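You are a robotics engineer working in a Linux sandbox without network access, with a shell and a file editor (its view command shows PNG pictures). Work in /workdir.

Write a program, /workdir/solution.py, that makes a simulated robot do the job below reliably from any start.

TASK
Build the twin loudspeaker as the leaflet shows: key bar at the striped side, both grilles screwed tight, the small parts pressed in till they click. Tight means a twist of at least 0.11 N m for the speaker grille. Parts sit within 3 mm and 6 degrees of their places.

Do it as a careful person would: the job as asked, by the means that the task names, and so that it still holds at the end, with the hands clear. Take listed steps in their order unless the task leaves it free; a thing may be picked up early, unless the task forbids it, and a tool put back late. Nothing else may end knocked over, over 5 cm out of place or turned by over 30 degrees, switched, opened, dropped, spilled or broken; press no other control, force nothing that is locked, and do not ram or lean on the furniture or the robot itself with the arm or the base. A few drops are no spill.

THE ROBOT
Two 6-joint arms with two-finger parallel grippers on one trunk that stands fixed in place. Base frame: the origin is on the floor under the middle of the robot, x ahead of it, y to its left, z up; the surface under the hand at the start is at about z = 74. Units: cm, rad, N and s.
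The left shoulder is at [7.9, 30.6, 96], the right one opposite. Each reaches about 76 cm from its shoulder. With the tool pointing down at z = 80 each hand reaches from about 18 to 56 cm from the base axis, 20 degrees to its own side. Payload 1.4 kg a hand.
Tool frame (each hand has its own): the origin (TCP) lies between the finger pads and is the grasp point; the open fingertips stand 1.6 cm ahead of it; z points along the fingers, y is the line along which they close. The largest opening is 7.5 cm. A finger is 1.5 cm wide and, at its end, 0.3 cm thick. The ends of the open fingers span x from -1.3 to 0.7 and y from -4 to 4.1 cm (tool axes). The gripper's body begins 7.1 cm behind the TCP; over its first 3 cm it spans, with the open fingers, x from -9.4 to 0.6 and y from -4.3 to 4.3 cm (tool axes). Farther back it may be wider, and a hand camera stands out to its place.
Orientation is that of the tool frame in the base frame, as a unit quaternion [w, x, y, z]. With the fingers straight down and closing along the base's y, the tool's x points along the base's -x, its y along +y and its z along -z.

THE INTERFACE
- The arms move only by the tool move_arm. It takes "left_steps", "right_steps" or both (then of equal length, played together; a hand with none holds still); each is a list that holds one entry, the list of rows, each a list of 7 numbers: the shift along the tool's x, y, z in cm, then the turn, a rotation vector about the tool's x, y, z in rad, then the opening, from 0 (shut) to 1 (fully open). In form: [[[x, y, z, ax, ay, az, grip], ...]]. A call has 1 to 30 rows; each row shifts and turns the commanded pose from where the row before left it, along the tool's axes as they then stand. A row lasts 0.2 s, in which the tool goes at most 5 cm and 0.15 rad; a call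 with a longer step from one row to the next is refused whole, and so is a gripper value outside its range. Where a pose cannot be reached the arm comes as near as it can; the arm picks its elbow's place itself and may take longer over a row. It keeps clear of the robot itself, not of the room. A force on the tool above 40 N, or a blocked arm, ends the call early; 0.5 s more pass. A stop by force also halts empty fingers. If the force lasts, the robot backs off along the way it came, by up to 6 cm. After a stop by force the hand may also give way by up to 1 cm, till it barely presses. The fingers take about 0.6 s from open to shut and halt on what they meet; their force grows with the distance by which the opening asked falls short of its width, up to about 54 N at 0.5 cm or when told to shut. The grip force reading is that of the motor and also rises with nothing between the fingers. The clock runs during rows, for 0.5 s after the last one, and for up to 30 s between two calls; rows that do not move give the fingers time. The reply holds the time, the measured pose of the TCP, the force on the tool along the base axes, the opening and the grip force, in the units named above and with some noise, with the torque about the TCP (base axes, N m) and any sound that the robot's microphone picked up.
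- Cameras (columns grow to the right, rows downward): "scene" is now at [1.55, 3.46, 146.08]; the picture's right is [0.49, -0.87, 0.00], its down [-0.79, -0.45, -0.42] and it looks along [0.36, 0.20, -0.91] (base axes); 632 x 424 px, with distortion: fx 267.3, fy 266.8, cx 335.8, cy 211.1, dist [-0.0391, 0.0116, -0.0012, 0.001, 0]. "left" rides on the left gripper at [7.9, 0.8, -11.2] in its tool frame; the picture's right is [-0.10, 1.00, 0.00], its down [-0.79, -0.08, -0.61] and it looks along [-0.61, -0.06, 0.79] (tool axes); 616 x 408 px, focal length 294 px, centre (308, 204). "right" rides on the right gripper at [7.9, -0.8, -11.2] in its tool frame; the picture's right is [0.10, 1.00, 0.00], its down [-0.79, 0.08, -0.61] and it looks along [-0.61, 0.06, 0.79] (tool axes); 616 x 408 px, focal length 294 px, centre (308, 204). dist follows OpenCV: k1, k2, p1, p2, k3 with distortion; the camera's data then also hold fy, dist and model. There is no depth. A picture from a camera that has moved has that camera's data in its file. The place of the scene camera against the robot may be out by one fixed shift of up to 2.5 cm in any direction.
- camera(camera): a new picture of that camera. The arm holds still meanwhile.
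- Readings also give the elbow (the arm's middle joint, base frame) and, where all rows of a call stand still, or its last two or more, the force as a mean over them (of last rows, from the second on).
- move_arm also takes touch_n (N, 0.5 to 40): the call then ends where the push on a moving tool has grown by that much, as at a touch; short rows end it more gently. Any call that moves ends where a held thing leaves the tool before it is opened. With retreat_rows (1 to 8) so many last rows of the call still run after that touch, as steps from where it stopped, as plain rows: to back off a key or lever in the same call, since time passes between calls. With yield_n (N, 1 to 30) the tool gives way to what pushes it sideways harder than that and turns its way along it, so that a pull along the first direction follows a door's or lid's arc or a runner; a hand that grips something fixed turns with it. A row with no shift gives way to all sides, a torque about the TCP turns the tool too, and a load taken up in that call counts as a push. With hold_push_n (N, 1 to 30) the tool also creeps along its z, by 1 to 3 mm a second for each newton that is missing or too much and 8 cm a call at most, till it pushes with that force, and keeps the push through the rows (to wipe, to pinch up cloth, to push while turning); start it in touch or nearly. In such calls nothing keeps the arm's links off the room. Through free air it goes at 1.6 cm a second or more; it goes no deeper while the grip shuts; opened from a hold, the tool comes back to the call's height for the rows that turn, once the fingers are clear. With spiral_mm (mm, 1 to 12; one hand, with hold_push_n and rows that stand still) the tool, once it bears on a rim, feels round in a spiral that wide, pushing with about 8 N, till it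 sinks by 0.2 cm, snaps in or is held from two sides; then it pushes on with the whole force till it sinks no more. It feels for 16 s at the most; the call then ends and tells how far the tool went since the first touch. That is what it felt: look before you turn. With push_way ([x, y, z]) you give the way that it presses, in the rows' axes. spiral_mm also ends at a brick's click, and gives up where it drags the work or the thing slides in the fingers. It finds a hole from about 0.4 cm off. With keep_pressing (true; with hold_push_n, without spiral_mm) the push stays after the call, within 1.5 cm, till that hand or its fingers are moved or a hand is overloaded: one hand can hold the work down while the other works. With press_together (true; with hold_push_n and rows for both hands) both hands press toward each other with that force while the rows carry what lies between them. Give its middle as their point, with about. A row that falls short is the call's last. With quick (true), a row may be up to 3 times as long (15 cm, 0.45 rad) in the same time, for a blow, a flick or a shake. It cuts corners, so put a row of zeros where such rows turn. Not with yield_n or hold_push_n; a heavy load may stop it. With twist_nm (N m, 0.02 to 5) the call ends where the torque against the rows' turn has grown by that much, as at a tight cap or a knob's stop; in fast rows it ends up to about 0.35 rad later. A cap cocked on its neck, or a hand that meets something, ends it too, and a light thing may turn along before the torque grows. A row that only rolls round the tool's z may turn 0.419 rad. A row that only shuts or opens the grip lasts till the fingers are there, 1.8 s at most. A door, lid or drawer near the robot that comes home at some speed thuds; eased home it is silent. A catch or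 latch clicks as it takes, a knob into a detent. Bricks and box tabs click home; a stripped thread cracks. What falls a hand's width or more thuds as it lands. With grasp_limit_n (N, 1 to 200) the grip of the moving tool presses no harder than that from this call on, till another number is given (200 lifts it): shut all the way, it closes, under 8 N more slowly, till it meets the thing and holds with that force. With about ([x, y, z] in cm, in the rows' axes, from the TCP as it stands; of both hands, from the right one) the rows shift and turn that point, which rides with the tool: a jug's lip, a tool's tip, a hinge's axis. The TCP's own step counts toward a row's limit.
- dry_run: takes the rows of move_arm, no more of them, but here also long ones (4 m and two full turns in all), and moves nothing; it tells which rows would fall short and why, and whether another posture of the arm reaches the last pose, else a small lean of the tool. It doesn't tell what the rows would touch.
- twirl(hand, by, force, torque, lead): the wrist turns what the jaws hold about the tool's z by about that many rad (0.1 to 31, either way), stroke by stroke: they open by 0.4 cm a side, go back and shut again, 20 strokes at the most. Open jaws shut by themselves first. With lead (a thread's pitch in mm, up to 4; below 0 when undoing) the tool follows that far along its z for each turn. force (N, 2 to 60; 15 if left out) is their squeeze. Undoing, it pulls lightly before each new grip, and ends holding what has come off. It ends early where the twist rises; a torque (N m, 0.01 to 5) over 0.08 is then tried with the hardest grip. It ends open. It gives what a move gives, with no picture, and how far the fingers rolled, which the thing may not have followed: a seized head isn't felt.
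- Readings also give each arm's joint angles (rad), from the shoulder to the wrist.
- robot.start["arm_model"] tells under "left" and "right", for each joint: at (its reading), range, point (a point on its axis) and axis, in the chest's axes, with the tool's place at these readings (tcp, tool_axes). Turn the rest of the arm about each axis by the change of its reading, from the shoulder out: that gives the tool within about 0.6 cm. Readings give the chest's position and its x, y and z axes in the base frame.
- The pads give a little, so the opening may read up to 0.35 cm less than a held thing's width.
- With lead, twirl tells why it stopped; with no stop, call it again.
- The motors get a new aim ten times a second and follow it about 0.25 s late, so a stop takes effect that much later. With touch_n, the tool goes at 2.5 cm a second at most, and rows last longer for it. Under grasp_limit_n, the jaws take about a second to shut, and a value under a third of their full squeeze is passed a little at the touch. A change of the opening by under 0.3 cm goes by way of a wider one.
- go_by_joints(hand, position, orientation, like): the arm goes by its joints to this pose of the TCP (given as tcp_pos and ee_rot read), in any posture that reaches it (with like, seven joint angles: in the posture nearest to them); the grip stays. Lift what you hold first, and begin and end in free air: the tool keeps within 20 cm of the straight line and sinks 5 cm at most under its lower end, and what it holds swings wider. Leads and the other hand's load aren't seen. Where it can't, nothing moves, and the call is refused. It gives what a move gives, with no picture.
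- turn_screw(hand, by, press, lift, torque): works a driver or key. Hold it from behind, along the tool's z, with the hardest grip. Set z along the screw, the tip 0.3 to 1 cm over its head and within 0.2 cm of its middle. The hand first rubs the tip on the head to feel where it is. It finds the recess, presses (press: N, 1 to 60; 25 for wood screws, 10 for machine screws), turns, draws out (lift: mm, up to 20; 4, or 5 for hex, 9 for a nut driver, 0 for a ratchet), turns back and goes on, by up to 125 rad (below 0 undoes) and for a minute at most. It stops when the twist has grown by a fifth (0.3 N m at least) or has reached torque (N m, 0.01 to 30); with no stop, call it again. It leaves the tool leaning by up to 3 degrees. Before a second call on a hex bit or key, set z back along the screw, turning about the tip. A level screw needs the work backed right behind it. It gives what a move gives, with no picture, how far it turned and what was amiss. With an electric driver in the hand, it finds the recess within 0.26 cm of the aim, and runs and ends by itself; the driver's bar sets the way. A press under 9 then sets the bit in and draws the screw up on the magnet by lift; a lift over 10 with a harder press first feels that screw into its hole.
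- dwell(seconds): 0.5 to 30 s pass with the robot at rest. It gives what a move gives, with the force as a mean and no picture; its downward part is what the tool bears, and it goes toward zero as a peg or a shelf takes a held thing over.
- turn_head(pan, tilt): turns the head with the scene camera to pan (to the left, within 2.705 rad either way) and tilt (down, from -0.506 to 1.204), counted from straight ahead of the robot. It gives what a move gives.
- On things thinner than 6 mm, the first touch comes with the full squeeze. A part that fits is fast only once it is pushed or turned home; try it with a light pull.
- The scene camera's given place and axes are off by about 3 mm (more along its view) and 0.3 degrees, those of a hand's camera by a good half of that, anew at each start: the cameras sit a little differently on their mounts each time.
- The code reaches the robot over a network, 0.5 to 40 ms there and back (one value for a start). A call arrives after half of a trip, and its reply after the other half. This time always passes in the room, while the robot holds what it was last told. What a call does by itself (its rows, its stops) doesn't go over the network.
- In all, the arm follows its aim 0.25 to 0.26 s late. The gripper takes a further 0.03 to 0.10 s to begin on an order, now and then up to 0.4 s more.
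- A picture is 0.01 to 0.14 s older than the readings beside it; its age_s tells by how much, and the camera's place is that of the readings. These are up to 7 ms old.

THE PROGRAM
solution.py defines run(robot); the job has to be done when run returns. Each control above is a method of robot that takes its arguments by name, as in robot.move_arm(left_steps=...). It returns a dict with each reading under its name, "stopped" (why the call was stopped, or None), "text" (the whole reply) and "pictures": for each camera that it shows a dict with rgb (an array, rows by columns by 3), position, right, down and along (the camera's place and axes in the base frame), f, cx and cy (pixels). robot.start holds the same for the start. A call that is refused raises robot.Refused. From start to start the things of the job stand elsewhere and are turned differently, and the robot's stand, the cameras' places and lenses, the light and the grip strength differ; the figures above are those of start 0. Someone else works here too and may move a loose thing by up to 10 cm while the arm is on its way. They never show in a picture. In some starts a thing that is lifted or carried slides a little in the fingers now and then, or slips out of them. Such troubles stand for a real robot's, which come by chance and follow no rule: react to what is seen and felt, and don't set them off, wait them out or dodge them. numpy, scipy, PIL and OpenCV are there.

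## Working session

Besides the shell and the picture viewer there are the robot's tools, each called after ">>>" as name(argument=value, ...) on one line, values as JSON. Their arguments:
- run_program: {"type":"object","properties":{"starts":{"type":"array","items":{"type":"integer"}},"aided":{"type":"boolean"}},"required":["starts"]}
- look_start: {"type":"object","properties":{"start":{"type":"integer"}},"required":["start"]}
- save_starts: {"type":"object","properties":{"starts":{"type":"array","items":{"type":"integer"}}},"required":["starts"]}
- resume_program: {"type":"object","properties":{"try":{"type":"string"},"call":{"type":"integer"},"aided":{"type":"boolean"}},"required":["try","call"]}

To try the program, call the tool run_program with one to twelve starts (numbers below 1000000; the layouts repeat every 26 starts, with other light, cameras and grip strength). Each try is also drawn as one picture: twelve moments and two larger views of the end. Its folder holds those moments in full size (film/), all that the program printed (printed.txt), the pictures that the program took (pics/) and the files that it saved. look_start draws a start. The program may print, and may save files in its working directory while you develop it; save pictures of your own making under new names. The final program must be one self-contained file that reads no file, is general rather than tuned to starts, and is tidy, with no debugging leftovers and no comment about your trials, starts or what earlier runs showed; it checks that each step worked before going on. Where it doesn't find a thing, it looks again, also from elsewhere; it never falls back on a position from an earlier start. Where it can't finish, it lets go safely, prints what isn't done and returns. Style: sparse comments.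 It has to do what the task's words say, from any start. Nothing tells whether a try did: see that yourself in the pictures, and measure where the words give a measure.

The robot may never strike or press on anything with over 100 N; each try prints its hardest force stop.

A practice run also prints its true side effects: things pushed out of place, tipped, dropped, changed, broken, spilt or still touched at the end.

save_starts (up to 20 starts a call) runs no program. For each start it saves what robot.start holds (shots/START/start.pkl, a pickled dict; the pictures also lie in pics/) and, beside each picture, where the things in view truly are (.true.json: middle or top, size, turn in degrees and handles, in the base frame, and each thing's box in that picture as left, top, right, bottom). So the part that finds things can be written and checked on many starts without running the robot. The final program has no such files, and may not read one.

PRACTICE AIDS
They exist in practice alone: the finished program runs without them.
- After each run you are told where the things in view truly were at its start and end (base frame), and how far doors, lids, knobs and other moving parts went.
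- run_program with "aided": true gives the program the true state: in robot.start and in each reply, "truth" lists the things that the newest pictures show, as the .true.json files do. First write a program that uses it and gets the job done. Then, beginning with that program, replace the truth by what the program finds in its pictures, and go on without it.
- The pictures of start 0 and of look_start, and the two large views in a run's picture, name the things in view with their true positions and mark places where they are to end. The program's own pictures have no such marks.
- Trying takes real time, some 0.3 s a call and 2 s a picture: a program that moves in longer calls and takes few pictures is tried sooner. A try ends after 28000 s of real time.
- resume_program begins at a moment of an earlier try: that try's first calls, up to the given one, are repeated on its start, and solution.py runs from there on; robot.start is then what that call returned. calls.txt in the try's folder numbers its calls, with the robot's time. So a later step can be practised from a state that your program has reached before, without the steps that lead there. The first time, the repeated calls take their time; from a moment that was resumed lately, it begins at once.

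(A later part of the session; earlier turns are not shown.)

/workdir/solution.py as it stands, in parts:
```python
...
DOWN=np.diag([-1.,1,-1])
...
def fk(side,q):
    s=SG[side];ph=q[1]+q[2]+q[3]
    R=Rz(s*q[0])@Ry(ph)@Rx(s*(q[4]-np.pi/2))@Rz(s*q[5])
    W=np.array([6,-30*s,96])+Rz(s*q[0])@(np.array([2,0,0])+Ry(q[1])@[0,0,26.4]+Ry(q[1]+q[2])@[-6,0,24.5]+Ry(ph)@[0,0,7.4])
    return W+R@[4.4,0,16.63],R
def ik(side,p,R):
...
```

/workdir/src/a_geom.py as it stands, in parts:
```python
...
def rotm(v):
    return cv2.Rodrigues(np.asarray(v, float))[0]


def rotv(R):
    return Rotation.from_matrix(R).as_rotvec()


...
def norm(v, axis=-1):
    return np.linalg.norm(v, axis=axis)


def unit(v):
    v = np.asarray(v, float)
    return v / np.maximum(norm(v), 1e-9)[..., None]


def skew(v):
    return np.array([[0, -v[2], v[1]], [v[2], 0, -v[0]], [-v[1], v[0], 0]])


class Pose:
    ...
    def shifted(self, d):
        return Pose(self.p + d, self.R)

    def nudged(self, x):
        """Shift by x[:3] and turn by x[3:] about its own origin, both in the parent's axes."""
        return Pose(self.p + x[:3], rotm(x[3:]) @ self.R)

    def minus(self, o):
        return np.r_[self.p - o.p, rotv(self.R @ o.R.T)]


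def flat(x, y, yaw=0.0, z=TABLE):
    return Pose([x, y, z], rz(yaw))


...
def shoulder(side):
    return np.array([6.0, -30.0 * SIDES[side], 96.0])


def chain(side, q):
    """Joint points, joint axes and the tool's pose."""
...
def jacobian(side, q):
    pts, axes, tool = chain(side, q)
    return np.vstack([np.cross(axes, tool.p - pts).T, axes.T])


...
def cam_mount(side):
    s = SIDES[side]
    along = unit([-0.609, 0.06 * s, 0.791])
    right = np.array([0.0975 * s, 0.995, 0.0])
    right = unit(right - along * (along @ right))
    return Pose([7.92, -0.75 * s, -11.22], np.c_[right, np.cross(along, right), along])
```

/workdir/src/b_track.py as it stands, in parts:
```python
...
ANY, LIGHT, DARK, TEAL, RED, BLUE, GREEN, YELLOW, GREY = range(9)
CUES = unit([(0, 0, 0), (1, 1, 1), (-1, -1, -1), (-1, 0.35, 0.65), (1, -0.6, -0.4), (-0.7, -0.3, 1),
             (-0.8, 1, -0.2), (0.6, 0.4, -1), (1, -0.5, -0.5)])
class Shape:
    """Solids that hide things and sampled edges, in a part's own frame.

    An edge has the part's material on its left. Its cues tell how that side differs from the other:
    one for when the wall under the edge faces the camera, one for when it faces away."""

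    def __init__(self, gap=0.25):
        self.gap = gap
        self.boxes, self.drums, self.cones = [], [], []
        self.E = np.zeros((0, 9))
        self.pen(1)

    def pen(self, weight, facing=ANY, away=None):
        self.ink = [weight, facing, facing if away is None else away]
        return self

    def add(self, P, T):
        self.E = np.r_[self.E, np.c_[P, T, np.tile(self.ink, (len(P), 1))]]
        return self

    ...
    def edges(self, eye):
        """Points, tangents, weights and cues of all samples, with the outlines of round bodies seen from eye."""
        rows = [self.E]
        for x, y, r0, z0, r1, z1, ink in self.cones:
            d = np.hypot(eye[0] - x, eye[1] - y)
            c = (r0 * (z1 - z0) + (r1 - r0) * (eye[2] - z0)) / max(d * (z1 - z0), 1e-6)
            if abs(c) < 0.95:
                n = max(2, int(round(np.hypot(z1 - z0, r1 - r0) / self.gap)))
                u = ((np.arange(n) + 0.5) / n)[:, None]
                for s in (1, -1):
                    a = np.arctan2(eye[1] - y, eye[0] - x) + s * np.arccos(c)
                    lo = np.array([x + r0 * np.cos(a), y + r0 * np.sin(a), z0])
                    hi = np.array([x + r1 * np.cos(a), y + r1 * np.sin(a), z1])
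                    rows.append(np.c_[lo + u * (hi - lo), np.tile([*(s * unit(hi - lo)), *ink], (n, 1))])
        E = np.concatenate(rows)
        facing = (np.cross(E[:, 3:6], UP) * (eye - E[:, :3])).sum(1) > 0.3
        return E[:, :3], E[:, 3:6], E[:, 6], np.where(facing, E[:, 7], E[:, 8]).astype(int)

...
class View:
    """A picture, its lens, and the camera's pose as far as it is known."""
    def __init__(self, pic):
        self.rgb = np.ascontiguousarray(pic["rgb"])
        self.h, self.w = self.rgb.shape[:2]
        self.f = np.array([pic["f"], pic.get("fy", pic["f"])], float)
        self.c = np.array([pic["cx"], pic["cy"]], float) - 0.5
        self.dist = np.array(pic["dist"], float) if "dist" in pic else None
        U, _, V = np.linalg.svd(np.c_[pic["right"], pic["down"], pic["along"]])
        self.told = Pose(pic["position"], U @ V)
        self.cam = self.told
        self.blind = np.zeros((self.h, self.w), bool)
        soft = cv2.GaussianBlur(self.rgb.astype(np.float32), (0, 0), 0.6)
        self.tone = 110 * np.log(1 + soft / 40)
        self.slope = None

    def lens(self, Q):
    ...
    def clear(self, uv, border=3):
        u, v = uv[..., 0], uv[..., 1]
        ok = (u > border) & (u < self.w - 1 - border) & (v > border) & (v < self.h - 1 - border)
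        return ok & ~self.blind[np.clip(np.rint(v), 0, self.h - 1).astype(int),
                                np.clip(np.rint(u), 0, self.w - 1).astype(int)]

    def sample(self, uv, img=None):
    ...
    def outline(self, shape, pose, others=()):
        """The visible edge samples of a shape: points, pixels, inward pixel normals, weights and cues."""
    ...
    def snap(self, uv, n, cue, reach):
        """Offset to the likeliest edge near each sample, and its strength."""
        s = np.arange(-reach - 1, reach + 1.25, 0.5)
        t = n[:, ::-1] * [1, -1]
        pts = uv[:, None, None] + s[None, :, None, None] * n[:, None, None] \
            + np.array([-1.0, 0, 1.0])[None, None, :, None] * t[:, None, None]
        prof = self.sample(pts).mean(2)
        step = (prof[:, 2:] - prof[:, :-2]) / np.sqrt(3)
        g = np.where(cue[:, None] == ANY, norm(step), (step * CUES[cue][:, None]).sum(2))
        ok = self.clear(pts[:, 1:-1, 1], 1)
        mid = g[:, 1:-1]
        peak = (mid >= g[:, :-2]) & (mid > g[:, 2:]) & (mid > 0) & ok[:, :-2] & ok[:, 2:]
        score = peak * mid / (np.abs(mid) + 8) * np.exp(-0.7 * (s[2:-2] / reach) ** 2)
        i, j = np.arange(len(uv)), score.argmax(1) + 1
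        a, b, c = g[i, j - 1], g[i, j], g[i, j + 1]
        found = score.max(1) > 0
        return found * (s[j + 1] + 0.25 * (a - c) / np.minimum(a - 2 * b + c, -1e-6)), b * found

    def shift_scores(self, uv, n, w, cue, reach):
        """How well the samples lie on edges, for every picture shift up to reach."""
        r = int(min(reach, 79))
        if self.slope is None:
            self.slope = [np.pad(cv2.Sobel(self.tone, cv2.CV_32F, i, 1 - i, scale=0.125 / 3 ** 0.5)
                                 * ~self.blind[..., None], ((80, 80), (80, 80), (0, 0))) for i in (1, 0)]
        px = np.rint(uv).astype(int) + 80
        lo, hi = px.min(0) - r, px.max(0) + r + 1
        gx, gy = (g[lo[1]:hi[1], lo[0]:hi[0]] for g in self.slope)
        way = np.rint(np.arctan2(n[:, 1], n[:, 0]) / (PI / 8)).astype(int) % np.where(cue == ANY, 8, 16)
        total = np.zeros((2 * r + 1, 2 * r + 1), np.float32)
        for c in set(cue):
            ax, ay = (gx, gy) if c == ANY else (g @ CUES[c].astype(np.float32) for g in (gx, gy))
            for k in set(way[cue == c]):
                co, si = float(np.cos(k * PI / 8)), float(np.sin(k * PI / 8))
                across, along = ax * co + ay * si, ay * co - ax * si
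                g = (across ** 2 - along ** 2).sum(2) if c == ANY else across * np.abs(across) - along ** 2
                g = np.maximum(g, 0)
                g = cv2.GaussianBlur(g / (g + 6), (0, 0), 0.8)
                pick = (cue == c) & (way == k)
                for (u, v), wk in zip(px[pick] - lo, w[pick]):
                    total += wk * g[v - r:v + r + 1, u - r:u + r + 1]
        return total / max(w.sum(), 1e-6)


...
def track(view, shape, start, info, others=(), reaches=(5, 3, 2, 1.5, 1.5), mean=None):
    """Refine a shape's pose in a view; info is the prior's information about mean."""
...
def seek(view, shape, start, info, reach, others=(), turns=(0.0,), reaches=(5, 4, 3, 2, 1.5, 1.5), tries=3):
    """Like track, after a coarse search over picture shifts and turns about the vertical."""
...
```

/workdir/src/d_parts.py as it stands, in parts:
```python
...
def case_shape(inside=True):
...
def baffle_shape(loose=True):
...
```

```bash
cd /workdir; cat > src/c_hand.py <<'E'


# ---------------------------------------------------------------- the hand

OPEN = 7.5
TIP = 1.58


def finger_shape(width):
    """The outlines of both fingers as their own camera sees them."""
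    S = Shape(0.14).pen(1, DARK)
    outer = [(0.592, 0.3, 1.4), (0.592, 0.772, -1.2), (0.592, 2.032, -4.2)]
    inner = [(-4.517, 0.207, -3), (-2.55, 0.097, -0.6), (-1.678, 0.05, 0.4), (-0.744, 0.014, 1.2)]
    for s in (1, -1):
        for line in (outer, inner, [(0.592, 0.02, 1.489), (0.592, 0.24, 1.489)]):
            P = ((np.array(line) + [0, width / 2, 0]) * [1, s, 1])[::-s]
            for a, b in zip(P, P[1:]):
                S.line(a, b, 0.01)
    return S


def gripper_mask(view, mount, width):
    """The pixels of a hand camera that its own gripper covers."""
    mask = np.zeros((view.h, view.w), np.uint8)
    mask[284:] = 1
    tip = [(0.6, 0, 1.5), (0.6, 0.28, 1.5), (-0.4, 0, 1.55), (-0.4, 0.28, 1.55)]
    mid = [(0.6, 0.1, -1.2), (0.6, 0.78, -1.2), (-1.68, 0.05, 0.4), (-3.05, 0.12, -1.2)]
    root = [(0.6, 2.3, -4.8), (0.6, 2.65, -5.5), (0.6, 2.65, -7), (0.6, 0.3, -5.5), (-6.6, 0.3, -5.5)]
    for s in (1, -1):
        for part in (tip + mid, mid + root):
            pts = (np.array(part) + [0, width / 2, 0]) * [1, s, 1]
            cv2.fillConvexPoly(mask, cv2.convexHull(np.rint(view.lens(mount.inv(pts))).astype(np.int32)), 1)
    return cv2.dilate(mask, np.ones((3, 3), np.uint8)) > 0


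def finger_points(width):
    pts = []
    for z in (TIP, 1.2, 0.8, 0.3, -0.3, -1.2, -2, -3, -4, -5.5, -7):
        back = np.interp(z, [-7, -5.5, 0.4, 1.2, TIP], [-7.2, -6.6, -1.7, -0.8, -0.45])
        thick = np.interp(z, [-5.5, -1.2, TIP], [2.6, 0.78, 0.28])
        for x in np.linspace(back, 0.6, 3 if z > 0 else 5):
            pts += [(x, s * (width / 2 + t), z) for s in (1, -1) for t in (0, thick)]
    return np.array(pts)


def body_points(side):
    body = [(x, y, z) for x in (-9.4, -6, -3, 0.7) for y in (-5.5, -2, 2, 5.5) for z in (-7.1, -10.2)]
    wrist = [(-4.4 + 4 * np.cos(a), 4 * np.sin(a), z) for a in np.arange(6) * PI / 3 for z in (-14, -19, -25)]
    lens = cam_mount(side)([(x, y, z) for x in (-1.3, 1.3) for y in (-1.3, 1.3) for z in (-2.6, 0)])
    return np.r_[body, wrist, lens, [(2, 0, -13.5), (5, 0, -13)]]
E
cat > src/e_belief.py <<'E'


# ---------------------------------------------------------------- what is believed

class Belief:
    """One Kalman filter over the errors of the arms and cameras and the poses of all things."""

    def __init__(self):
        self.x, self.P, self.things = np.zeros(0), np.zeros((0, 0)), []

    def block(self, sigma, mean=0.0):
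        n, m = len(self.x), len(sigma)
        self.x = np.r_[self.x, np.zeros(m) + mean]
        self.P = np.pad(self.P, (0, m))
        self.reset(slice(n, n + m), sigma)
        return slice(n, n + m)

    def reset(self, at, sigma):
        self.P[at] = self.P[:, at] = 0
        self.loosen(at, sigma)

    def loosen(self, at, sigma):
        self.P[at, at] += np.diag(np.square(sigma))

    def fade(self, at, keep, sigma):
        self.x[at] *= keep
        self.P[at] *= keep
        self.P[:, at] *= keep
        self.loosen(at, np.asarray(sigma) * np.sqrt(1 - keep ** 2))

    def rows(self, *parts):
        G = np.zeros((len(parts[0][1]), len(self.x)))
        for at, J in parts:
            G[:, at] += J
        return G

    def spread(self, G):
        return G @ self.P @ G.T

    def learn(self, G, S, change, info):
        """G x had the covariance S, and a measurement with that information has moved it by change."""
        K = self.P @ G.T @ np.linalg.inv(S)
        self.x += K @ change
        self.P -= K @ (S - np.linalg.inv(np.linalg.inv(S) + info)) @ K.T
        self.P = (self.P + self.P.T) / 2
        for thing in self.things:
            thing.pose = thing.pose.nudged(self.x[thing.at])
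            self.x[thing.at] = 0


def carried(point, to):
    """Maps a small shift and turn about point to the same motion about to."""
    T = np.eye(6)
    T[:3, 3:] = -skew(to - point)
    return T
E
cat > src/f_arm.py <<'E'


# ---------------------------------------------------------------- an arm

MOUNT, ZERO, GIVE, STAND, SLACK, WANDER = slice(0, 6), slice(6, 12), slice(12, 18), slice(18, 23), slice(23, 29), slice(29, 35)
WANDER_SIGMA = np.radians([0.07, 0.07, 0.1, 0.12, 0.08, 0.12])
BACKLASH = np.radians([0.125, 0.01, 0.01, 0.02, 0.05, 0.03])


class Arm:
    """Tracks the aim that the robot holds, and models where the hand truly is for a joint reading."""

    def __init__(self, robot, side, belief):
        self.robot, self.side, self.belief = robot, side, belief
        self.at = belief.block(np.r_[0.15, 0.15, 0.18, [0.0025] * 3, [0.04] * 6, 0, 0.003, 0.004, 0.012, 0.012, 0.012,
                                     [0.3] * 3, 0.015, 0.02, 0.35 * BACKLASH, WANDER_SIGMA])
        self.x[SLACK], self.x[GIVE] = BACKLASH, [0, 0.002, 0.002, 0.011, 0.011, 0.011]
        self.q, self.slack, self.bias, self.load = None, np.zeros(6), np.zeros(6), 0.0
        self.grip, self.held, self.hold, self.told = 1.0, None, None, []
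        self.note(robot.start)
        self.aim = self.q.copy()
        self.body = body_points(side)

    @property
    def x(self):
        return self.belief.x[self.at]

    @property
    def mount(self):
        return cam_mount(self.side).nudged(self.x[MOUNT])

    @property
    def tool(self):
        return self.model(self.q)[0]

    def torques(self, q):
        pts, axes, tool = chain(self.side, q)
        spots = [(pts[1] + pts[2]) / 2, (pts[2] + pts[3]) / 2, (pts[3] + pts[4]) / 2,
                 tool([-4.4, 0, -15]), tool([-4, 0, -9]), tool.p]
        mass = np.triu(np.ones((6, 6)), -1) * [1.3, 1.0, 0.45, 0.4, 0.7, self.load]
        lever = mass @ spots - mass.sum(1)[:, None] * pts
        return 0.0981 * (lever[:, 0] * axes[:, 1] - lever[:, 1] * axes[:, 0])

    def stand(self):
        x, p = self.x[STAND], shoulder(self.side)
        return Pose(p + x[:3], rotm([x[3], x[4], 0])) @ Pose(-p)

    def bent(self, q):
        x = self.x
        return x[ZERO] + x[GIVE] * self.torques(q) - x[SLACK] * self.slack + x[WANDER]

    def model(self, q):
        """The tool's true pose, and how it changes with the arm's errors."""
        pts, axes, tool = chain(self.side, q + self.bent(q))
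        J = np.vstack([np.cross(axes, tool.p - pts).T, axes.T])
        A = np.c_[np.zeros((6, 6)), J, J * self.torques(q), carried(pts[0], tool.p)[:, :5], -J * self.slack, J]
        return self.stand() @ tool, A

    def joints(self, pose, margin=0.03):
        """The readings at which the tool truly has this pose, or None."""
        true = ik(self.side, self.stand().inv @ pose)
        if true is None:
            return None
        q = true - self.bent(true - self.x[ZERO])
        return q if np.all(q > Q_LO + margin) and np.all(q < Q_HI - margin) and q[2] > BEND + 0.1 + 2 * margin else None

    def note(self, reply):
        q = np.delete(reply[self.side + "_joint angles"], 2)
        self.read = Pose(reply[self.side + "_tcp_pos"],
                         Rotation.from_quat(np.roll(reply[self.side + "_ee_rot"], -1)).as_matrix())
        J = jacobian(self.side, q)
        noise = np.diag(np.square([8, 8, 8, 0.7, 0.7, 0.7]))
        self.moved(q + J.T @ np.linalg.solve(J @ J.T + noise, self.read.minus(fk(self.side, q))))
        self.width, self.force = reply[self.side + "_gripper_width"], np.array(reply[self.side + "_force"])
        self.reply = reply

    def moved(self, q):
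        if self.q is not None:
            step = q - self.q
            self.slack = np.clip(self.slack + step / BACKLASH, -1, 1)
            at = slice(self.at.start + WANDER.start, self.at.stop)
            self.belief.fade(at, np.exp(-norm(step) / 0.5 - 0.03 * min(norm(step) / 0.005, 1)), WANDER_SIGMA)
        self.q = q

    def view(self, pic=None):
        """A picture of the hand's camera, placed as the model has it."""
        view = View(pic or self.robot.camera(camera=self.side)["pictures"][self.side])
        nominal = cam_mount(self.side)
        self.told.append((self.read.inv @ view.told).minus(nominal))
        read = view.told @ nominal.nudged(np.median(self.told, 0)).inv
        J = jacobian(self.side, self.q)
        self.moved(self.q + J.T @ np.linalg.solve(J @ J.T + np.eye(6) * 0.01, read.minus(fk(self.side, self.q))))
        view.blind, view.owner = gripper_mask(view, self.mount, self.width), self
        self.place_camera(view)
        return view

    def place_camera(self, view):
        tool, A = self.model(self.q)
        view.cam = tool @ self.mount
        A = carried(tool.p, view.cam.p) @ A
        A[:, MOUNT] = np.kron(np.eye(2), tool.R)
        view.errors = self.at, A

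    def find_fingers(self, view):
        """Learn how the camera sits on the hand from where it sees the fingers."""
        blind, view.blind, view.cam = view.blind, np.zeros_like(view.blind), self.mount
        view.blind[284:] = True
        G = self.belief.rows((slice(self.at.start, self.at.start + 6), -carried(view.cam.p, np.zeros(3))))
        S = self.belief.spread(G) + np.diag(np.square([0.015, 0.008, 0.015, 0.001, 0.001, 0.001]))
        fit = seek(view, finger_shape(self.width), Pose(), np.linalg.inv(S), 11, reaches=(4, 3, 2, 1.5, 1.5))
        if fit.match > 0.6:
            self.belief.learn(G, S, fit.pose.minus(Pose()), fit.info)
        view.blind = gripper_mask(view, self.mount, self.width)
        self.place_camera(view)
        return fit.match > 0.6

    def friction(self, q):
        """How far each joint trails its aim."""
        t = np.abs(self.torques(q))
        return np.radians([0.17, 0.1 + 0.065 * t[1], 0.1 + 0.07 * t[2], 0.28 + 0.1 * t[3], 0.33, 0.25])

    def row(self, a, b, grip):
        step = a.inv @ b
        return [*map(float, step.p), *map(float, rotv(step.R)), float(grip)]

    def send(self, rows, **options):
        reply = self.robot.move_arm(**{self.side + "_steps": [rows]}, **options)
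        self.note(reply)
        return reply

    def play(self, path, speed=1.0, rest=0, **options):
        """Lead the aim through joint positions. Tells whether it got to the last one."""
        rows, pose = [], fk(self.side, self.aim)
        for a, b in zip([self.aim] + path, path):
            v = jacobian(self.side, (a + b) / 2) @ (b - a)
            n = int(max(norm(v[:3]) / 4.9, norm(v[3:]) / 0.147) / speed) + 1
            while True:
                poses = [pose] + [fk(self.side, a + (b - a) * (i + 1) / n) for i in range(n)]
                leg = np.array([self.row(p, r, self.grip) for p, r in zip(poses, poses[1:])])
                if norm(leg[:, :3]).max() < 4.95 * speed and norm(leg[:, 3:6]).max() < 0.149:
                    break
                n += 1
            rows, pose = rows + leg.tolist(), poses[-1]
        rows += [self.row(pose, pose, self.grip)] * rest
        for i in range(0, len(rows), 30):
            reply = self.send(rows[i:i + 30], **options)
            if reply["stopped"] or "out of reach" in reply["text"]:
                self.aim = self.q + self.bias
                return False
        self.aim = path[-1]
        return True

    def lead(self, path, **options):
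        """Like play, for readings to be reached: the aim runs ahead of them by the joints' friction."""
        aims, way = [], np.clip((self.aim - self.bias - self.q) / self.friction(self.q), -1, 1)
        for a, b in zip([self.q] + path, path):
            way = np.clip(way + (b - a) / np.radians(0.1), -1, 1) * (np.abs(b - a) > np.radians(0.03))
            aims.append(np.clip(b + self.bias + way * self.friction(b), Q_LO + 0.01, Q_HI - 0.01))
        for aim in aims:
            aim[2] = max(aim[2], BEND + 0.08)
        done = self.play(aims, **options)
        if done and "touch_n" not in options:
            self.bias += 0.25 * np.clip(path[-1] - self.q, -0.01, 0.01) * (np.abs(b - a) > 0.02)
        return done

    def line(self, goal, start=None, step=1.5):
        """Readings along a straight way of the tool, or None."""
        start = start or self.tool
        d = goal.minus(start)
        n = int(max(norm(d[:3]) / step, norm(d[3:]) / 0.14)) + 1
        path = [self.joints(start.nudged(d * (i + 1) / n), 0.0) for i in range(n)]
        return None if any(q is None for q in path) else path

    def settle(self, goal, within, tries=8, point=(0, 0, 0), turn=0.012):
        """Creep till a point of the tool is within so much of its place. Small errors are left to the wrist."""
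        push = np.ones(6)
        for _ in range(tries + 1):
            tool, A = self.model(self.q)
            miss = np.r_[goal(point) - tool(point), goal.minus(tool)[3:]]
            if np.all(np.abs(miss[:3]) < within) and norm(miss[3:]) < turn or _ == tries:
                break
            J = carried(tool.p, tool(point)) @ A[:, ZERO]
            weight = np.r_[1 / (np.zeros(3) + within), [1.6 / turn] * 3]
            step = self.fewest_joints(J * weight[:, None], miss * weight)
            play, lag, before = self.friction(self.q), self.aim - self.bias - self.q, self.q
            ahead = np.sign(step) * np.maximum(play * push, lag * np.sign(step))
            aim = np.clip(self.q + step + self.bias + np.where(step == 0, 0.3 * lag, ahead), Q_LO + 0.01, Q_HI - 0.01)
            aim[2] = max(aim[2], BEND + 0.08)
            if not self.play([aim]):
                break
        return np.abs(miss[:3] / within).max() < 1 and norm(miss[3:]) < turn

    @staticmethod
    def fewest_joints(J, miss):
        """The step that removes most of the miss, given that each joint that moves lands a little off."""
        scatter = norm(J, 0) * np.radians([0.08, 0.15, 0.15, 0.13, 0.12, 0.12])
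        best = np.inf, None
        for n in range(1, 64):
            use = np.array([n >> j & 1 for j in range(6)], bool)
            step = np.zeros(6)
            step[use] = np.linalg.solve(J[:, use].T @ J[:, use] + np.eye(use.sum()) / 0.04 ** 2, J[:, use].T @ miss)
            cost = norm(miss - J @ step) ** 2 + 0.5 * (scatter[use] ** 2).sum()
            if cost < best[0]:
                best = cost, step
        return best[1]

    def set_grip(self, width, rest=1, **options):
        self.grip = float(np.clip(width / OPEN, 0, 1))
        return self.send([[0.0] * 6 + [self.grip]] * rest, **options)
E
python - <<'E'
s=open('/workdir/src/b_track.py').read()
s=s.replace("        self.slope = None\n","        self.slope = self.owner = self.errors = None\n")
open('/workdir/src/b_track.py','w').write(s)
E
cat > dev/t_servo.py <<'E'

import pickle
np.set_printoptions(precision=2,suppress=True,linewidth=170)
def run(robot):
    B=Belief();rng=np.random.default_rng(0)
    for side in SIDES:
        a=Arm(robot,side,B);print(a.find_fingers(a.view(robot.start['pictures'][side])),a.x[MOUNT])
        s=SIDES[side]
        a.lead([a.joints(Pose([25,-50*s,100],rz(-s)@DOWN))])
    for side in ('right',):
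      for r,pitch in ((38,0),(50,.3),(69,.9)):
        R=rz(-.6)@ry(-pitch)@DOWN;p=np.array([6+r*np.cos(.6),-30-r*np.sin(.6),84])
        a.lead([a.joints(Pose(p,R))])
        for k in range(8):
            g=Pose(p+np.r_[rng.normal(0,.3,2),0],R)
            a.lead(a.line(g.shifted(UP*2)));a.lead(a.line(g))
            errs=[(a.tool.p-g.p)*10]
            for i in range(8):
                ok=a.settle(g,np.array([.05,.05,.08]),1,turn=.02);errs.append((a.tool.p-g.p)*10)
                if ok: break
            print(r,len(errs)-1,errs[0],np.array([norm(e[:2]) for e in errs]),errs[-1],np.degrees(g.minus(a.tool)[3:]))
        print(np.degrees(a.bias),np.degrees(a.aim-a.q))
E
cat > mk.sh <<'E'
#!/bin/bash
# concatenate src (+ an optional dev file that overrides run) into solution.py
cat src/*.py "$@" > solution.py; python -m py_compile solution.py
E
chmod +x mk.sh; ./mk.sh dev/t_servo.py
```

```text
(no output)
```

>>> run_program(starts=[1], aided=true)

```text
start 1: the program crashed; ended at 83 s after 98 calls; force stops 0; side effects: none; picture: runs/012_start1/film.png
truly, at the start (base frame, cm): speaker case middle [62.1, -3.2, 76.5], turned -93.0 degrees; battery pack middle [59.1, 14.6, 74.9], turned 146.0 degrees; amplifier board middle [47.7, 43.1, 74.7], turned -156.0 degrees; damping pad middle [65.0, 40.6, 75.0], turned 171.0 degrees; damping pad middle [53.7, 33.3, 75.0], turned 26.0 degrees; baffle plate middle [42.1, 17.2, 74.7], turned 66.0 degrees; speaker driver middle [71.5, -44.2, 75.5], turned 152.0 degrees; speaker driver middle [44.1, -13.2, 75.5], turned 178.0 degrees; radio module middle [32.5, -8.2, 74.7], turned 39.0 degrees; push rivet middle [45.6, -7.9, 75.0], turned 22.0 degrees; push rivet middle [39.1, -33.4, 75.0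], turned 111.0 degrees; push rivet middle [37.1, -28.6, 75.0], turned -88.0 degrees; speaker grille middle [46.5, -40.6, 74.6], turned -85.0 degrees; speaker grille middle [33.6, -45.6, 74.6], turned 101.0 degrees; tweeter middle [49.5, -22.6, 75.1], turned 80.0 degrees; bass tube middle [36.1, -23.1, 75.7], turned 1.0 degrees
truly, at the end (base frame, cm): speaker case middle [62.1, -3.2, 76.5], turned -93.0 degrees; battery pack middle [59.1, 14.6, 74.9], turned 146.0 degrees; amplifier board middle [47.7, 43.1, 74.7], turned -156.0 degrees; damping pad middle [65.0, 40.6, 75.0], turned 171.0 degrees; damping pad middle [53.7, 33.3, 75.0], turned 26.0 degrees; baffle plate middle [42.1, 17.2, 74.7], turned 66.0 degrees; speaker driver middle [71.5, -44.2, 75.5], turned 152.0 degrees; speaker driver middle [44.1, -13.2, 75.5], turned 178.0 degrees; radio module middle [32.5, -8.2, 74.7], turned 39.0 degrees; push rivet middle [45.6, -7.9, 75.0], turned 22.0 degrees; push rivet middle [63.7, -44.5, 75.0], turned -142.0 degrees; push rivet middle [39.1, -33.4, 75.0], turned 111.0 degrees; push rivet middle [37.1, -28.6, 75.0], turned -88.0 degrees; speaker grille middle [46.5, -40.6, 74.6], turned -85.0 degrees; speaker grille middle [33.6, -45.6, 74.6], turned 101.0 degrees; tweeter middle [49.5, -22.6, 75.1], turned 80.0 degrees
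True [-0.15 -0.05  0.14  0.   -0.   -0.  ]
True [ 0.05 -0.11 -0.04  0.   -0.    0.  ]
38 2 [-1.87  0.61 -1.64] [1.97 0.61 0.23] [-0.14  0.19 -0.15] [0.31 0.42 0.5 ]
38 1 [-1.48  0.83 -1.  ] [1.7 0.5] [-0.49  0.1  -0.28] [0.02 0.13 0.11]
38 1 [-0.72  1.66  0.44] [1.81 0.53] [-0.38  0.37  0.41] [ 0.2  -0.21 -0.04]
38 7 [1.28 3.65 1.78] [3.86 1.7  1.69 0.79 1.67 0.87 0.77 0.43] [ 0.42 -0.1   0.25] [ 0.17 -0.27 -0.31]
38 1 [-0.12  0.88  0.41] [0.89 0.54] [-0.41  0.35  0.45] [0.25 0.06 0.1 ]
38 7 [0.43 1.01 1.68] [1.1  0.56 0.97 0.92 0.65 1.91 1.12 0.28] [-0.2  -0.19  0.34] [ 0.12 -0.43 -0.08]
38 1 [-0.68  0.81 -0.33] [1.05 0.5 ] [ 0.36 -0.34 -0.61] [ 0.29  0.39 -0.39]
38 1 [ 0.47 -0.29 -0.36] [0.56 0.56] [ 0.47 -0.29 -0.36] [-0.13 -0.02  0.09]
[ 0.12  0.04 -0.37  0.26  0.    0.13] [ 0.19  0.52  0.29 -0.1   0.41  0.33]
50 5 [ 1.91 -0.65 -1.01] [2.02 1.66 0.54 0.32 0.18 0.2 ] [ 0.19  0.04 -0.04] [ 0.04 -0.05 -0.1 ]
50 6 [ 1.07  0.18 -1.25] [1.08 0.84 0.91 0.85 0.68 0.86 0.62] [-0.47  0.39 -0.35] [ 0.   -0.66  0.18]
50 2 [-1.72  2.81  0.07] [3.29 1.09 0.53] [-0.27  0.46 -0.67] [0.65 0.06 0.08]
50 8 [0.7  0.22 0.23] [0.73 3.41 2.21 0.96 0.78 0.97 0.83 0.49 1.02] [ 0.59  0.84 -0.68] [-0.03 -0.42  0.1 ]
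50 3 [ 0.14  0.74 -1.88] [0.76 0.79 0.76 0.42] [0.4  0.14 0.36] [ 0.01 -0.44 -0.1 ]
50 2 [-0.41 -0.16  0.94] [0.44 1.   0.53] [ 0.28 -0.45 -0.55] [0.13 0.38 0.04]
50 1 [-0.17  0.19 -0.76] [0.26 0.26] [-0.17  0.19 -0.76] [0.23 0.07 0.06]
50 8 [-0.1   0.88  1.1 ] [0.89 0.71 0.57 0.77 0.77 1.34 1.11 0.57 0.63] [-0.37  0.51 -1.86] [-0.14 -0.41 -0.06]
[ 0.12 -0.1  -0.1   0.09  0.    0.13] [0.21 0.59 0.02 0.   0.53 0.19]
69 5 [-0.34  0.81 -0.93] [0.87 1.26 4.84 3.15 2.33 0.41] [-0.01  0.41 -0.16] [-0.11 -0.19  0.02]
Traceback (most recent call last):
  File "solution.py", line 835, in run
    a.lead(a.line(g.shifted(UP*2)));a.lead(a.line(g))
    ~~~~~~^^^^^^^^^^^^^^^^^^^^^^^^^
  File "solution.py", line 766, in lead
    for a, b in zip([self.q] + path, path):
                    ~~~~~~~~~^~~~~~
TypeError: can only concatenate list (not "NoneType") to list
```

```bash
cd /workdir; python - <<'E'
s=open('src/b_track.py').read()
s=s.replace('''    An edge has the part's material on its left. Its cues tell how that side differs from the other:
    one for when the wall under the edge faces the camera, one for when it faces away."""''','''    Seen from above, an edge has the part's material on its left. Its cues tell how that side differs
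    from the other: one for when both faces at the edge show, one for when it is an outline."""''')
s=s.replace("np.zeros((0, 9))","np.zeros((0, 10))")
s=s.replace('''    def pen(self, weight, facing=ANY, away=None):
        self.ink = [weight, facing, facing if away is None else away]''','''    def pen(self, weight, crease=ANY, outline=None, under=False):
        self.ink = [weight, crease, crease if outline is None else outline, -1 if under else 1]''')
s=s.replace('''        facing = (np.cross(E[:, 3:6], UP) * (eye - E[:, :3])).sum(1) > 0.3
        return E[:, :3], E[:, 3:6], E[:, 6], np.where(facing, E[:, 7], E[:, 8]).astype(int)''','''        P, T = E[:, :3], E[:, 3:6]
        above = np.where((eye[2] > P[:, 2]) | (T[:, 2] != 0), 1, -1)
        crease = ((np.cross(T, UP) * (eye - P)).sum(1) > 0.3) & (above == E[:, 9])
        return P, T * above[:, None], E[:, 6], np.where(crease, E[:, 7], E[:, 8]).astype(int)''')
s=s.replace('''        soft = cv2.GaussianBlur(self.rgb.astype(np.float32), (0, 0), 0.6)
        self.tone = 110 * np.log(1 + soft / 40)''','''        self.soft = cv2.GaussianBlur(self.rgb.astype(np.float32), (0, 0), 0.6)
        self.tone = 110 * np.log(1 + self.soft / 40)''')
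old=s[s.index("        prof = self.sample(pts).mean(2)"):s.index("    def shift_scores")]
new='''        prof = self.sample(pts, self.soft).mean(2)
        step = (prof[:, 2:] - prof[:, :-2]) / np.sqrt(3)
        gain = 110 / (40 + prof[:, 1:-1])

        def strength(step):
            return np.where(cue[:, None] == ANY, norm(step), (step * CUES[cue][:, None]).sum(2))

        g = strength(step * gain)
        ok = self.clear(pts[:, 1:-1, 1], 1)
        mid = g[:, 1:-1]
        peak = (mid >= g[:, :-2]) & (mid > g[:, 2:]) & (mid > 0) & ok[:, :-2] & ok[:, 2:]
        score = peak * mid / (np.abs(mid) + 8) * np.exp(-0.7 * (s[2:-2] / reach) ** 2)
        i, j = np.arange(len(uv)), score.argmax(1) + 1
        found, g = score.max(1) > 0, strength(step * gain[i, j][:, None])
        j = np.clip(j - 1 + np.argmax([g[i, j - 1], g[i, j], g[i, j + 1]], 0), 1, g.shape[1] - 2)
        a, b, c = g[i, j - 1], g[i, j], g[i, j + 1]
        return found * (s[j + 1] + np.clip(0.25 * (a - c) / np.minimum(a - 2 * b + c, -1e-6), -0.5, 0.5)), b * found

'''
s=s.replace(old,new)
open('src/b_track.py','w').write(s)
E
python fit_finger.py | tail -8 | head -2
cat > src/g_world.py <<'E'


# ---------------------------------------------------------------- the things

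class Thing:
    def __init__(self, belief, kind, pose, spread=2.0):
        self.belief, self.kind, self.shape = belief, kind, SHAPES[kind]
        self.at = belief.block(np.ones(6))
        self.put(pose, spread)
        belief.things.append(self)

    def put(self, pose, spread, turn=None):
        self.pose = pose
        self.belief.reset(self.at, [spread, spread, 0.01, 0.001, 0.001, turn or 0.1 * spread])

    def stir(self, shift, turn):
        self.belief.loosen(self.at, [shift, shift, 0, 0, 0, turn])

    def expected(self, view):
        """How the thing's apparent pose hangs on the belief, and its covariance."""
        at, A = view.errors
        G = self.belief.rows((self.at, np.eye(6)), (at, -carried(view.cam.p, self.pose.p) @ A))
        ray = self.pose.p - view.cam.p
        S = self.belief.spread(G) + np.diag(np.square([0.012] * 3 + [0.0012] * 3))
        S[:3, :3] += np.outer(ray, ray) * (0.0012 * norm(ray) / self.shape.size) ** 2
        return G, S

    def observe(self, view, others=(), least=0.45):
        G, S = self.expected(view)
        reach = 3 * np.sqrt(np.trace(S[:3, :3]) / 2) * view.f[0] / norm(self.pose.p - view.cam.p)
        turn = np.sqrt(S[5, 5])
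        info = np.linalg.inv(S)
        if reach < 4:
            fit = track(view, self.shape, self.pose, info, others, (3, 2, 1.5, 1.5))
        else:
            steps = min(int(2 * turn * self.shape.size / 1.2), 4)
            turns = np.arange(-steps, steps + 1) * 1.2 / self.shape.size
            fit = seek(view, self.shape, self.pose, info, min(reach, 70), others, turns)
        change = fit.pose.minus(self.pose)
        fit.surprise = change @ info @ change
        fit.good = fit.match > least and fit.surprise < 40 and fit.count > 5
        if fit.good:
            self.belief.learn(G, S, change, fit.info)
            view.owner.place_camera(view)
        return fit
E
cat > dev/t_collect.py <<'E'

import pickle
np.set_printoptions(precision=2,suppress=True,linewidth=170)
SHAPES={'case':case_shape(),'baffle':baffle_shape()}
for S in SHAPES.values(): S.size=20
def lookpose(a,P,az,pitch,dist,px=(308,110)):
    R=rz(az)@ry(-pitch)@DOWN;m=a.mount
    d=unit(R@m.R@[(px[0]-308)/293.7,(px[1]-204)/293.7,1])
    return Pose(np.array(P)-d*dist-R@m.p,R)
def lowest(a,pose): return pose(np.r_[a.body,finger_points(7.5)])[:,2].min()
def travel(a,g):
    q=a.joints(g);t=a.tool
    def up(p):
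        h=max(0,83.5-lowest(a,p))
        while a.joints(p.shifted(UP*h),0) is None and h>0: h-=.5
        return p.shifted(UP*max(h,0))
    q0,q1=a.joints(up(t),0),a.joints(up(g),0)
    if q0 is None: q0=a.q
    for lift in np.arange(0,.6,.05):
        mid=(q0+q1)/2-[0,lift,0,0,0,0]
        if min(lowest(a,a.model(u+(v-u)*k)[0]) for u,v in((q0,mid),(mid,q1)) for k in (.25,.5,.75))>82.5: break
    return a.lead([q0,mid,q1]+(a.line(g,up(g)) or [q]))
def run(robot):
    B=Belief();rng=np.random.default_rng(0);A={s:Arm(robot,s,B) for s in SIDES};out=[]
    T={(t['name'],tuple(t['centre'])):t for t in robot.start['truth']}
    big={}
    for t in T.values():
        k={'speaker case':'case','baffle plate':'baffle'}.get(t['name'])
        if k: big[k]=Thing(B,k,flat(*t['centre'][:2],np.radians(t['yaw'])),.04);big[k].put(big[k].pose,.04,.006)
    park=lambda a: travel(a,Pose([22,-52*SIDES[a.side],100],rz(-SIDES[a.side])@DOWN))
    for side,a in A.items(): a.find_fingers(a.view(robot.start['pictures'][side]));park(a)
    for side,a in A.items():
        n=0;sh=shoulder(side)
        for k in range(3000):
            th=list(big.values())[rng.integers(len(big))];P=th.pose.p+[*rng.uniform(-3,3,2),3]
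            g=lookpose(a,P,np.arctan2(*(P-sh)[1::-1])+rng.uniform(-1.6,1.6),rng.uniform(-.2,.7),rng.uniform(19,28))
            if a.joints(g,.1) is None or g(a.body)[:,0].min()<20 or lowest(a,g)<84 or g(a.body)[:,0].max()>66: continue
            travel(a,g);r=robot.camera(camera=side);v=a.view(r['pictures'][side]);p0=th.pose
            for t in r.get('truth',[]): T.setdefault((t['name'],tuple(t['centre'])),t)
            f=th.observe(v);print(side,th.kind,f,'%.0f'%f.surprise,f.pose.minus(p0)*[10,10,10,57,57,57]);n+=1
            if n>=10: break
        print(np.degrees(a.x[ZERO]),np.degrees(a.x[GIVE]),a.x[STAND][:3],np.degrees(a.x[STAND][3:]),np.degrees(a.x[SLACK]))
        park(a)
    for side,a in A.items():
        sh=shoulder(side);done=set()
        while True:
            todo=[k for k,t in T.items() if k not in done and (t['centre'][1]>0)==(side=='left') and t['size'][0]<10]
            if not todo: break
            k=todo[0];done.add(k);t=T[k];P=np.array(t['centre']);n=0;az0=np.arctan2(*(P-sh)[1::-1])
            for az,pitch,dist in ((0,.0,17),(0,.3,16),(0,.65,16),(.9,.55,16),(-.9,.45,16),(.5,.75,16.5),(-.4,.8,17)):
                g=lookpose(a,P,az0+az,pitch,dist+.3*t['size'][0],(308,120 if pitch<.4 else 175))
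                pts=g(np.r_[a.body,finger_points(7.5)])
                if a.joints(g,.06) is None or pts[:,0].min()<20 or pts[:,0].max()>69 or lowest(a,g)<75.5: continue
                if any(((np.abs(th.pose.inv(pts)-[0,0,0])-[12.5,7,6.5 if th.kind=='case' else 3]).max(1)<0).any() for th in big.values()): continue
                if any(((np.hypot(*(pts[:,:2]-u['centre'][:2]).T)<u['size'][0]/2+1.6)&(pts[:,2]<u['foot_top_z'][1]+.6)).any() for u in T.values() if u['size'][0]<10): continue
                if not travel(a,g): print('short')
                r=robot.camera(camera=side);v=a.view(r['pictures'][side])
                for u in r.get('truth',[]): T.setdefault((u['name'],tuple(u['centre'])),u)
                out.append((t,side,r['pictures'][side],v.cam.p,v.cam.R,a.mount.p,a.mount.R));n+=1
                if n>=4: break
        park(a)
    pickle.dump(out,open('out.pkl','wb'));print(len(out),len(T))
E
./mk.sh dev/t_collect.py
```

```text
1.5 0.9115453395619713 0.7983743714595396 [0.95 0.95 0.8  0.8  0.86 0.91 0.94 0.94]
[ 0.593  0.31   0.454  0.612  0.782  1.203  1.621  2.041 -0.777 -1.705 -2.556 -3.527 -4.488  0.043  1.708] [0.017 0.003 0.003 0.002 0.003 0.004 0.004 0.004 0.02  0.019 0.019 0.021 0.031 0.001 0.013]
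```

>>> run_program(starts=[2,8], aided=true)

```text
start 2: the program ran to its end; ended at 220 s after 128 calls; force stops 0; side effects: none; picture: runs/013_start2/film.png
truly, at the start (base frame, cm): speaker case middle [53.0, 5.0, 76.5], turned -90.0 degrees; battery pack middle [49.7, 24.8, 74.9], turned 36.0 degrees; amplifier board middle [41.2, 11.5, 74.7], turned 88.0 degrees; damping pad middle [49.3, 33.1, 75.0], turned -110.0 degrees; damping pad middle [35.6, 50.0, 75.0], turned 114.0 degrees; baffle plate middle [36.3, 29.5, 74.7], turned -88.0 degrees; speaker driver middle [32.8, -38.4, 75.5], turned 23.0 degrees; speaker driver middle [40.9, -0.9, 75.5], turned 115.0 degrees; radio module middle [45.7, -35.0, 74.7], turned -166.0 degrees; push rivet middle [57.1, 19.6, 75.0], turned 84.0 degrees; push rivet middle [39.9, -15.6, 75.0], turned -84.0 degrees; push rivet middle [34.4, 9.7, 75.0], turned -67.0 degrees; push rivet middle [44.0, -18.9, 75.0], turned 152.0 degrees; speaker grille middle [40.8, -26.9, 74.6], turned -134.0 degrees; speaker grille middle [45.0, -52.5, 74.6], turned -105.0 degrees; tweeter middle [61.1, -34.0, 75.1], turned 28.0 degrees
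truly, at the end (base frame, cm): speaker case middle [53.0, 5.0, 76.5], turned -90.0 degrees; battery pack middle [49.7, 24.8, 74.9], turned 36.0 degrees; amplifier board middle [41.2, 11.5, 74.7], turned 88.0 degrees; damping pad middle [49.3, 33.1, 75.0], turned -110.0 degrees; damping pad middle [35.6, 50.0, 75.0], turned 114.0 degrees; baffle plate middle [36.3, 29.5, 74.7], turned -88.0 degrees; speaker driver middle [32.8, -38.4, 75.5], turned 23.0 degrees; speaker driver middle [40.9, -0.9, 75.5], turned 115.0 degrees; radio module middle [45.7, -35.0, 74.7], turned -166.0 degrees; push rivet middle [57.1, 19.6, 75.0], turned 84.0 degrees; push rivet middle [39.9, -15.6, 75.0], turned -84.0 degrees; push rivet middle [34.4, 9.7, 75.0], turned -67.0 degrees; push rivet middle [44.0, -18.9, 75.0], turned 152.0 degrees; speaker grille middle [40.8, -26.9, 74.6], turned -134.0 degrees; speaker grille middle [45.0, -52.5, 74.6], turned -105.0 degrees; tweeter middle [61.1, -34.0, 75.1], turned 28.0 degrees
left baffle match 0.84 of 859 7 [ 6.01 -5.11 -6.56 -1.6  -2.71  1.26]
left case match 0.76 of 468 12 [-5.58 -8.05  2.9  -0.59 -0.16 -0.45]
left baffle match 0.85 of 938 20 [ 2.81  2.56  9.58  0.01 -0.95 -0.24]
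left baffle match 0.83 of 937 1 [ 0.49 -0.03 -0.89 -0.11 -0.09 -0.03]
left baffle match 0.85 of 929 3 [ 0.79 -1.61 -0.17 -0.19 -0.1  -0.09]
left baffle match 0.87 of 688 6 [ 1.46  2.32  0.15  0.13 -0.2   0.02]
left case match 0.74 of 571 5 [ 3.59 -1.62  1.63 -0.26 -0.39  0.23]
left case match 0.72 of 428 5 [ 2.9   0.1   1.47 -0.2  -0.53  0.02]
left baffle match 0.83 of 843 2 [-1.74 -0.72  0.08 -0.11  0.23 -0.07]
left case match 0.71 of 470 12 [ 2.21 -2.61  0.87 -0.12 -0.28  0.04]
[ 0.29  1.96 -1.5   5.64  1.62 -0.58] [ 0.   -0.03  0.03  0.43  0.48  0.63] [ 1.54 -0.24 -0.8 ] [-0.02 -1.31] [0.16 0.01 0.01 0.02 0.04 0.03]
right case match 0.71 of 603 0 [ -6.5   -3.26 -14.22  -0.99   1.29   1.2 ]
right case match 0.56 of 557 5 [-1.32  2.22  0.95  0.07 -0.34  0.28]
right baffle match 0.76 of 707 1 [ 0.29  0.74  2.29  0.24  0.06 -0.08]
right case match 0.73 of 466 8 [-1.49  2.77 -0.9   0.08  0.11  0.3 ]
right case match 0.74 of 580 3 [-1.28  1.06  0.26  0.09  0.03  0.05]
right case match 0.67 of 637 1 [-0.58 -0.65 -0.8  -0.06  0.11 -0.05]
right case match 0.74 of 508 3 [ 1.8  -0.59 -0.76 -0.12 -0.23 -0.05]
right case match 0.61 of 650 3 [-1.28  0.83  0.36 -0.    0.03  0.11]
right case match 0.75 of 396 1 [ 0.45 -0.42 -0.17  0.02 -0.08 -0.05]
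right baffle match 0.67 of 639 2 [ 1.15  0.04  0.94  0.17 -0.05 -0.06]
[-0.    0.37 -0.64  0.62  0.07  1.58] [0.   0.04 0.04 0.67 0.45 0.63] [ 0.16 -0.19  0.05] [-0.09 -0.46] [0.04 0.01 0.01 0.02 0.05 0.03]
41 19

start 8: the program ran to its end; ended at 190 s after 110 calls; force stops 0; side effects: none; picture: runs/013_start8/film.png
truly, at the start (base frame, cm): speaker case middle [54.8, -4.7, 76.5], turned -92.0 degrees; battery pack middle [41.6, -5.2, 74.9], turned -71.0 degrees; amplifier board middle [57.4, 15.5, 74.7], turned -72.0 degrees; damping pad middle [50.1, 25.1, 75.0], turned 124.0 degrees; damping pad middle [59.8, 38.3, 75.0], turned -57.0 degrees; baffle plate middle [34.3, 22.8, 74.7], turned 65.0 degrees; speaker driver middle [61.4, -54.3, 75.5], turned 99.0 degrees; speaker driver middle [33.9, 5.2, 75.5], turned -42.0 degrees; radio module middle [39.8, -17.9, 74.7], turned 50.0 degrees; push rivet middle [47.8, 10.1, 75.0], turned 5.0 degrees; push rivet middle [39.1, -52.5, 75.0], turned -25.0 degrees; push rivet middle [48.2, -47.2, 75.0], turned -71.0 degrees; push rivet middle [43.8, -15.4, 75.0], turned 93.0 degrees; speaker grille middle [39.4, -31.9, 74.6], turned -110.0 degrees; speaker grille middle [55.3, -47.0, 74.6], turned 90.0 degrees; tweeter middle [28.0, -33.0, 75.1], turned -177.0 degrees
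truly, at the end (base frame, cm): speaker case middle [54.8, -4.7, 76.5], turned -92.0 degrees; battery pack middle [41.6, -5.2, 74.9], turned -71.0 degrees; amplifier board middle [57.4, 15.5, 74.7], turned -72.0 degrees; damping pad middle [50.1, 25.1, 75.0], turned 124.0 degrees; damping pad middle [59.8, 38.3, 75.0], turned -57.0 degrees; baffle plate middle [34.3, 22.8, 74.7], turned 65.0 degrees; speaker driver middle [66.2, -56.8, 75.5], turned 100.0 degrees; speaker driver middle [33.9, 5.2, 75.5], turned -42.0 degrees; radio module middle [39.8, -17.9, 74.7], turned 50.0 degrees; push rivet middle [47.8, 10.1, 75.0], turned 5.0 degrees; push rivet middle [39.1, -52.5, 75.0], turned -25.0 degrees; push rivet middle [48.2, -47.2, 75.0], turned -71.0 degrees; push rivet middle [43.8, -15.4, 75.0], turned 93.0 degrees; speaker grille middle [39.4, -31.9, 74.6], turned -110.0 degrees; speaker grille middle [55.3, -47.0, 74.6], turned 90.0 degrees; tweeter middle [28.0, -33.0, 75.1], turned -177.0 degrees
left baffle match 0.89 of 774 3 [-18.5    1.38  -2.95  -0.38   4.05   1.28]
left case match 0.77 of 479 2 [-3.15 -0.37 -4.12 -0.09  0.99 -0.03]
left baffle match 0.86 of 871 3 [-0.37 -0.   -3.06  0.16  0.26 -0.14]
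left baffle match 0.88 of 859 3 [-0.48 -0.72  1.51 -0.07  0.09  0.03]
left baffle match 0.86 of 921 2 [ 1.24  0.46  0.75  0.08 -0.17 -0.11]
left baffle match 0.86 of 719 4 [ 2.07  0.78 -0.3   0.12 -0.25  0.07]
left baffle match 0.86 of 816 3 [-0.91 -1.36  0.39 -0.12  0.1  -0.03]
left baffle match 0.89 of 785 2 [-0.86 -0.32  0.44  0.04  0.12 -0.04]
left baffle match 0.78 of 713 1 [ 0.19  0.56 -0.4   0.02  0.08  0.08]
left case match 0.68 of 567 4 [-0.4   2.33 -0.79  0.03  0.14  0.27]
[ 0.56 -0.3   1.42 -3.15  1.18 -0.91] [ 0.    0.04 -0.08  0.6   0.66  0.63] [-0.72 -0.13  0.05] [ 0.07 -0.76] [0.14 0.01 0.01 0.02 0.04 0.03]
right case match 0.73 of 508 6 [-3.25 10.02 -8.04  0.45 -0.76  1.61]
right case match 0.74 of 500 6 [ 3.94 -0.16  3.71  0.04 -1.09  0.49]
right baffle match 0.83 of 645 7 [ 1.48  6.18  5.37  0.52 -0.44 -0.17]
right case match 0.77 of 581 6 [-2.54  0.2  -0.2  -0.08  0.04  0.17]
right case match 0.17 of 649 2 [ 0.43  0.43  0.07  0.06 -0.04 -0.2 ]
right case match 0.81 of 414 6 [ 2.77 -0.72 -0.01  0.16 -0.47  0.1 ]
right case match 0.75 of 455 1 [-0.62  0.83 -0.12  0.07  0.09  0.13]
right case match 0.71 of 522 1 [-0.55 -0.34 -0.62 -0.01  0.14  0.  ]
right baffle match 0.85 of 751 2 [-0.08  1.45 -0.31  0.08 -0.02 -0.05]
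right case match 0.74 of 533 3 [-1.18  0.84 -0.34 -0.05  0.09  0.25]
[-0.34  1.46 -1.1   4.   -0.05  2.05] [0.   0.01 0.05 0.55 0.43 0.64] [ 1.2  -0.04 -0.08] [ 0.12 -0.59] [0.1  0.01 0.01 0.02 0.05 0.03]
32 19
```

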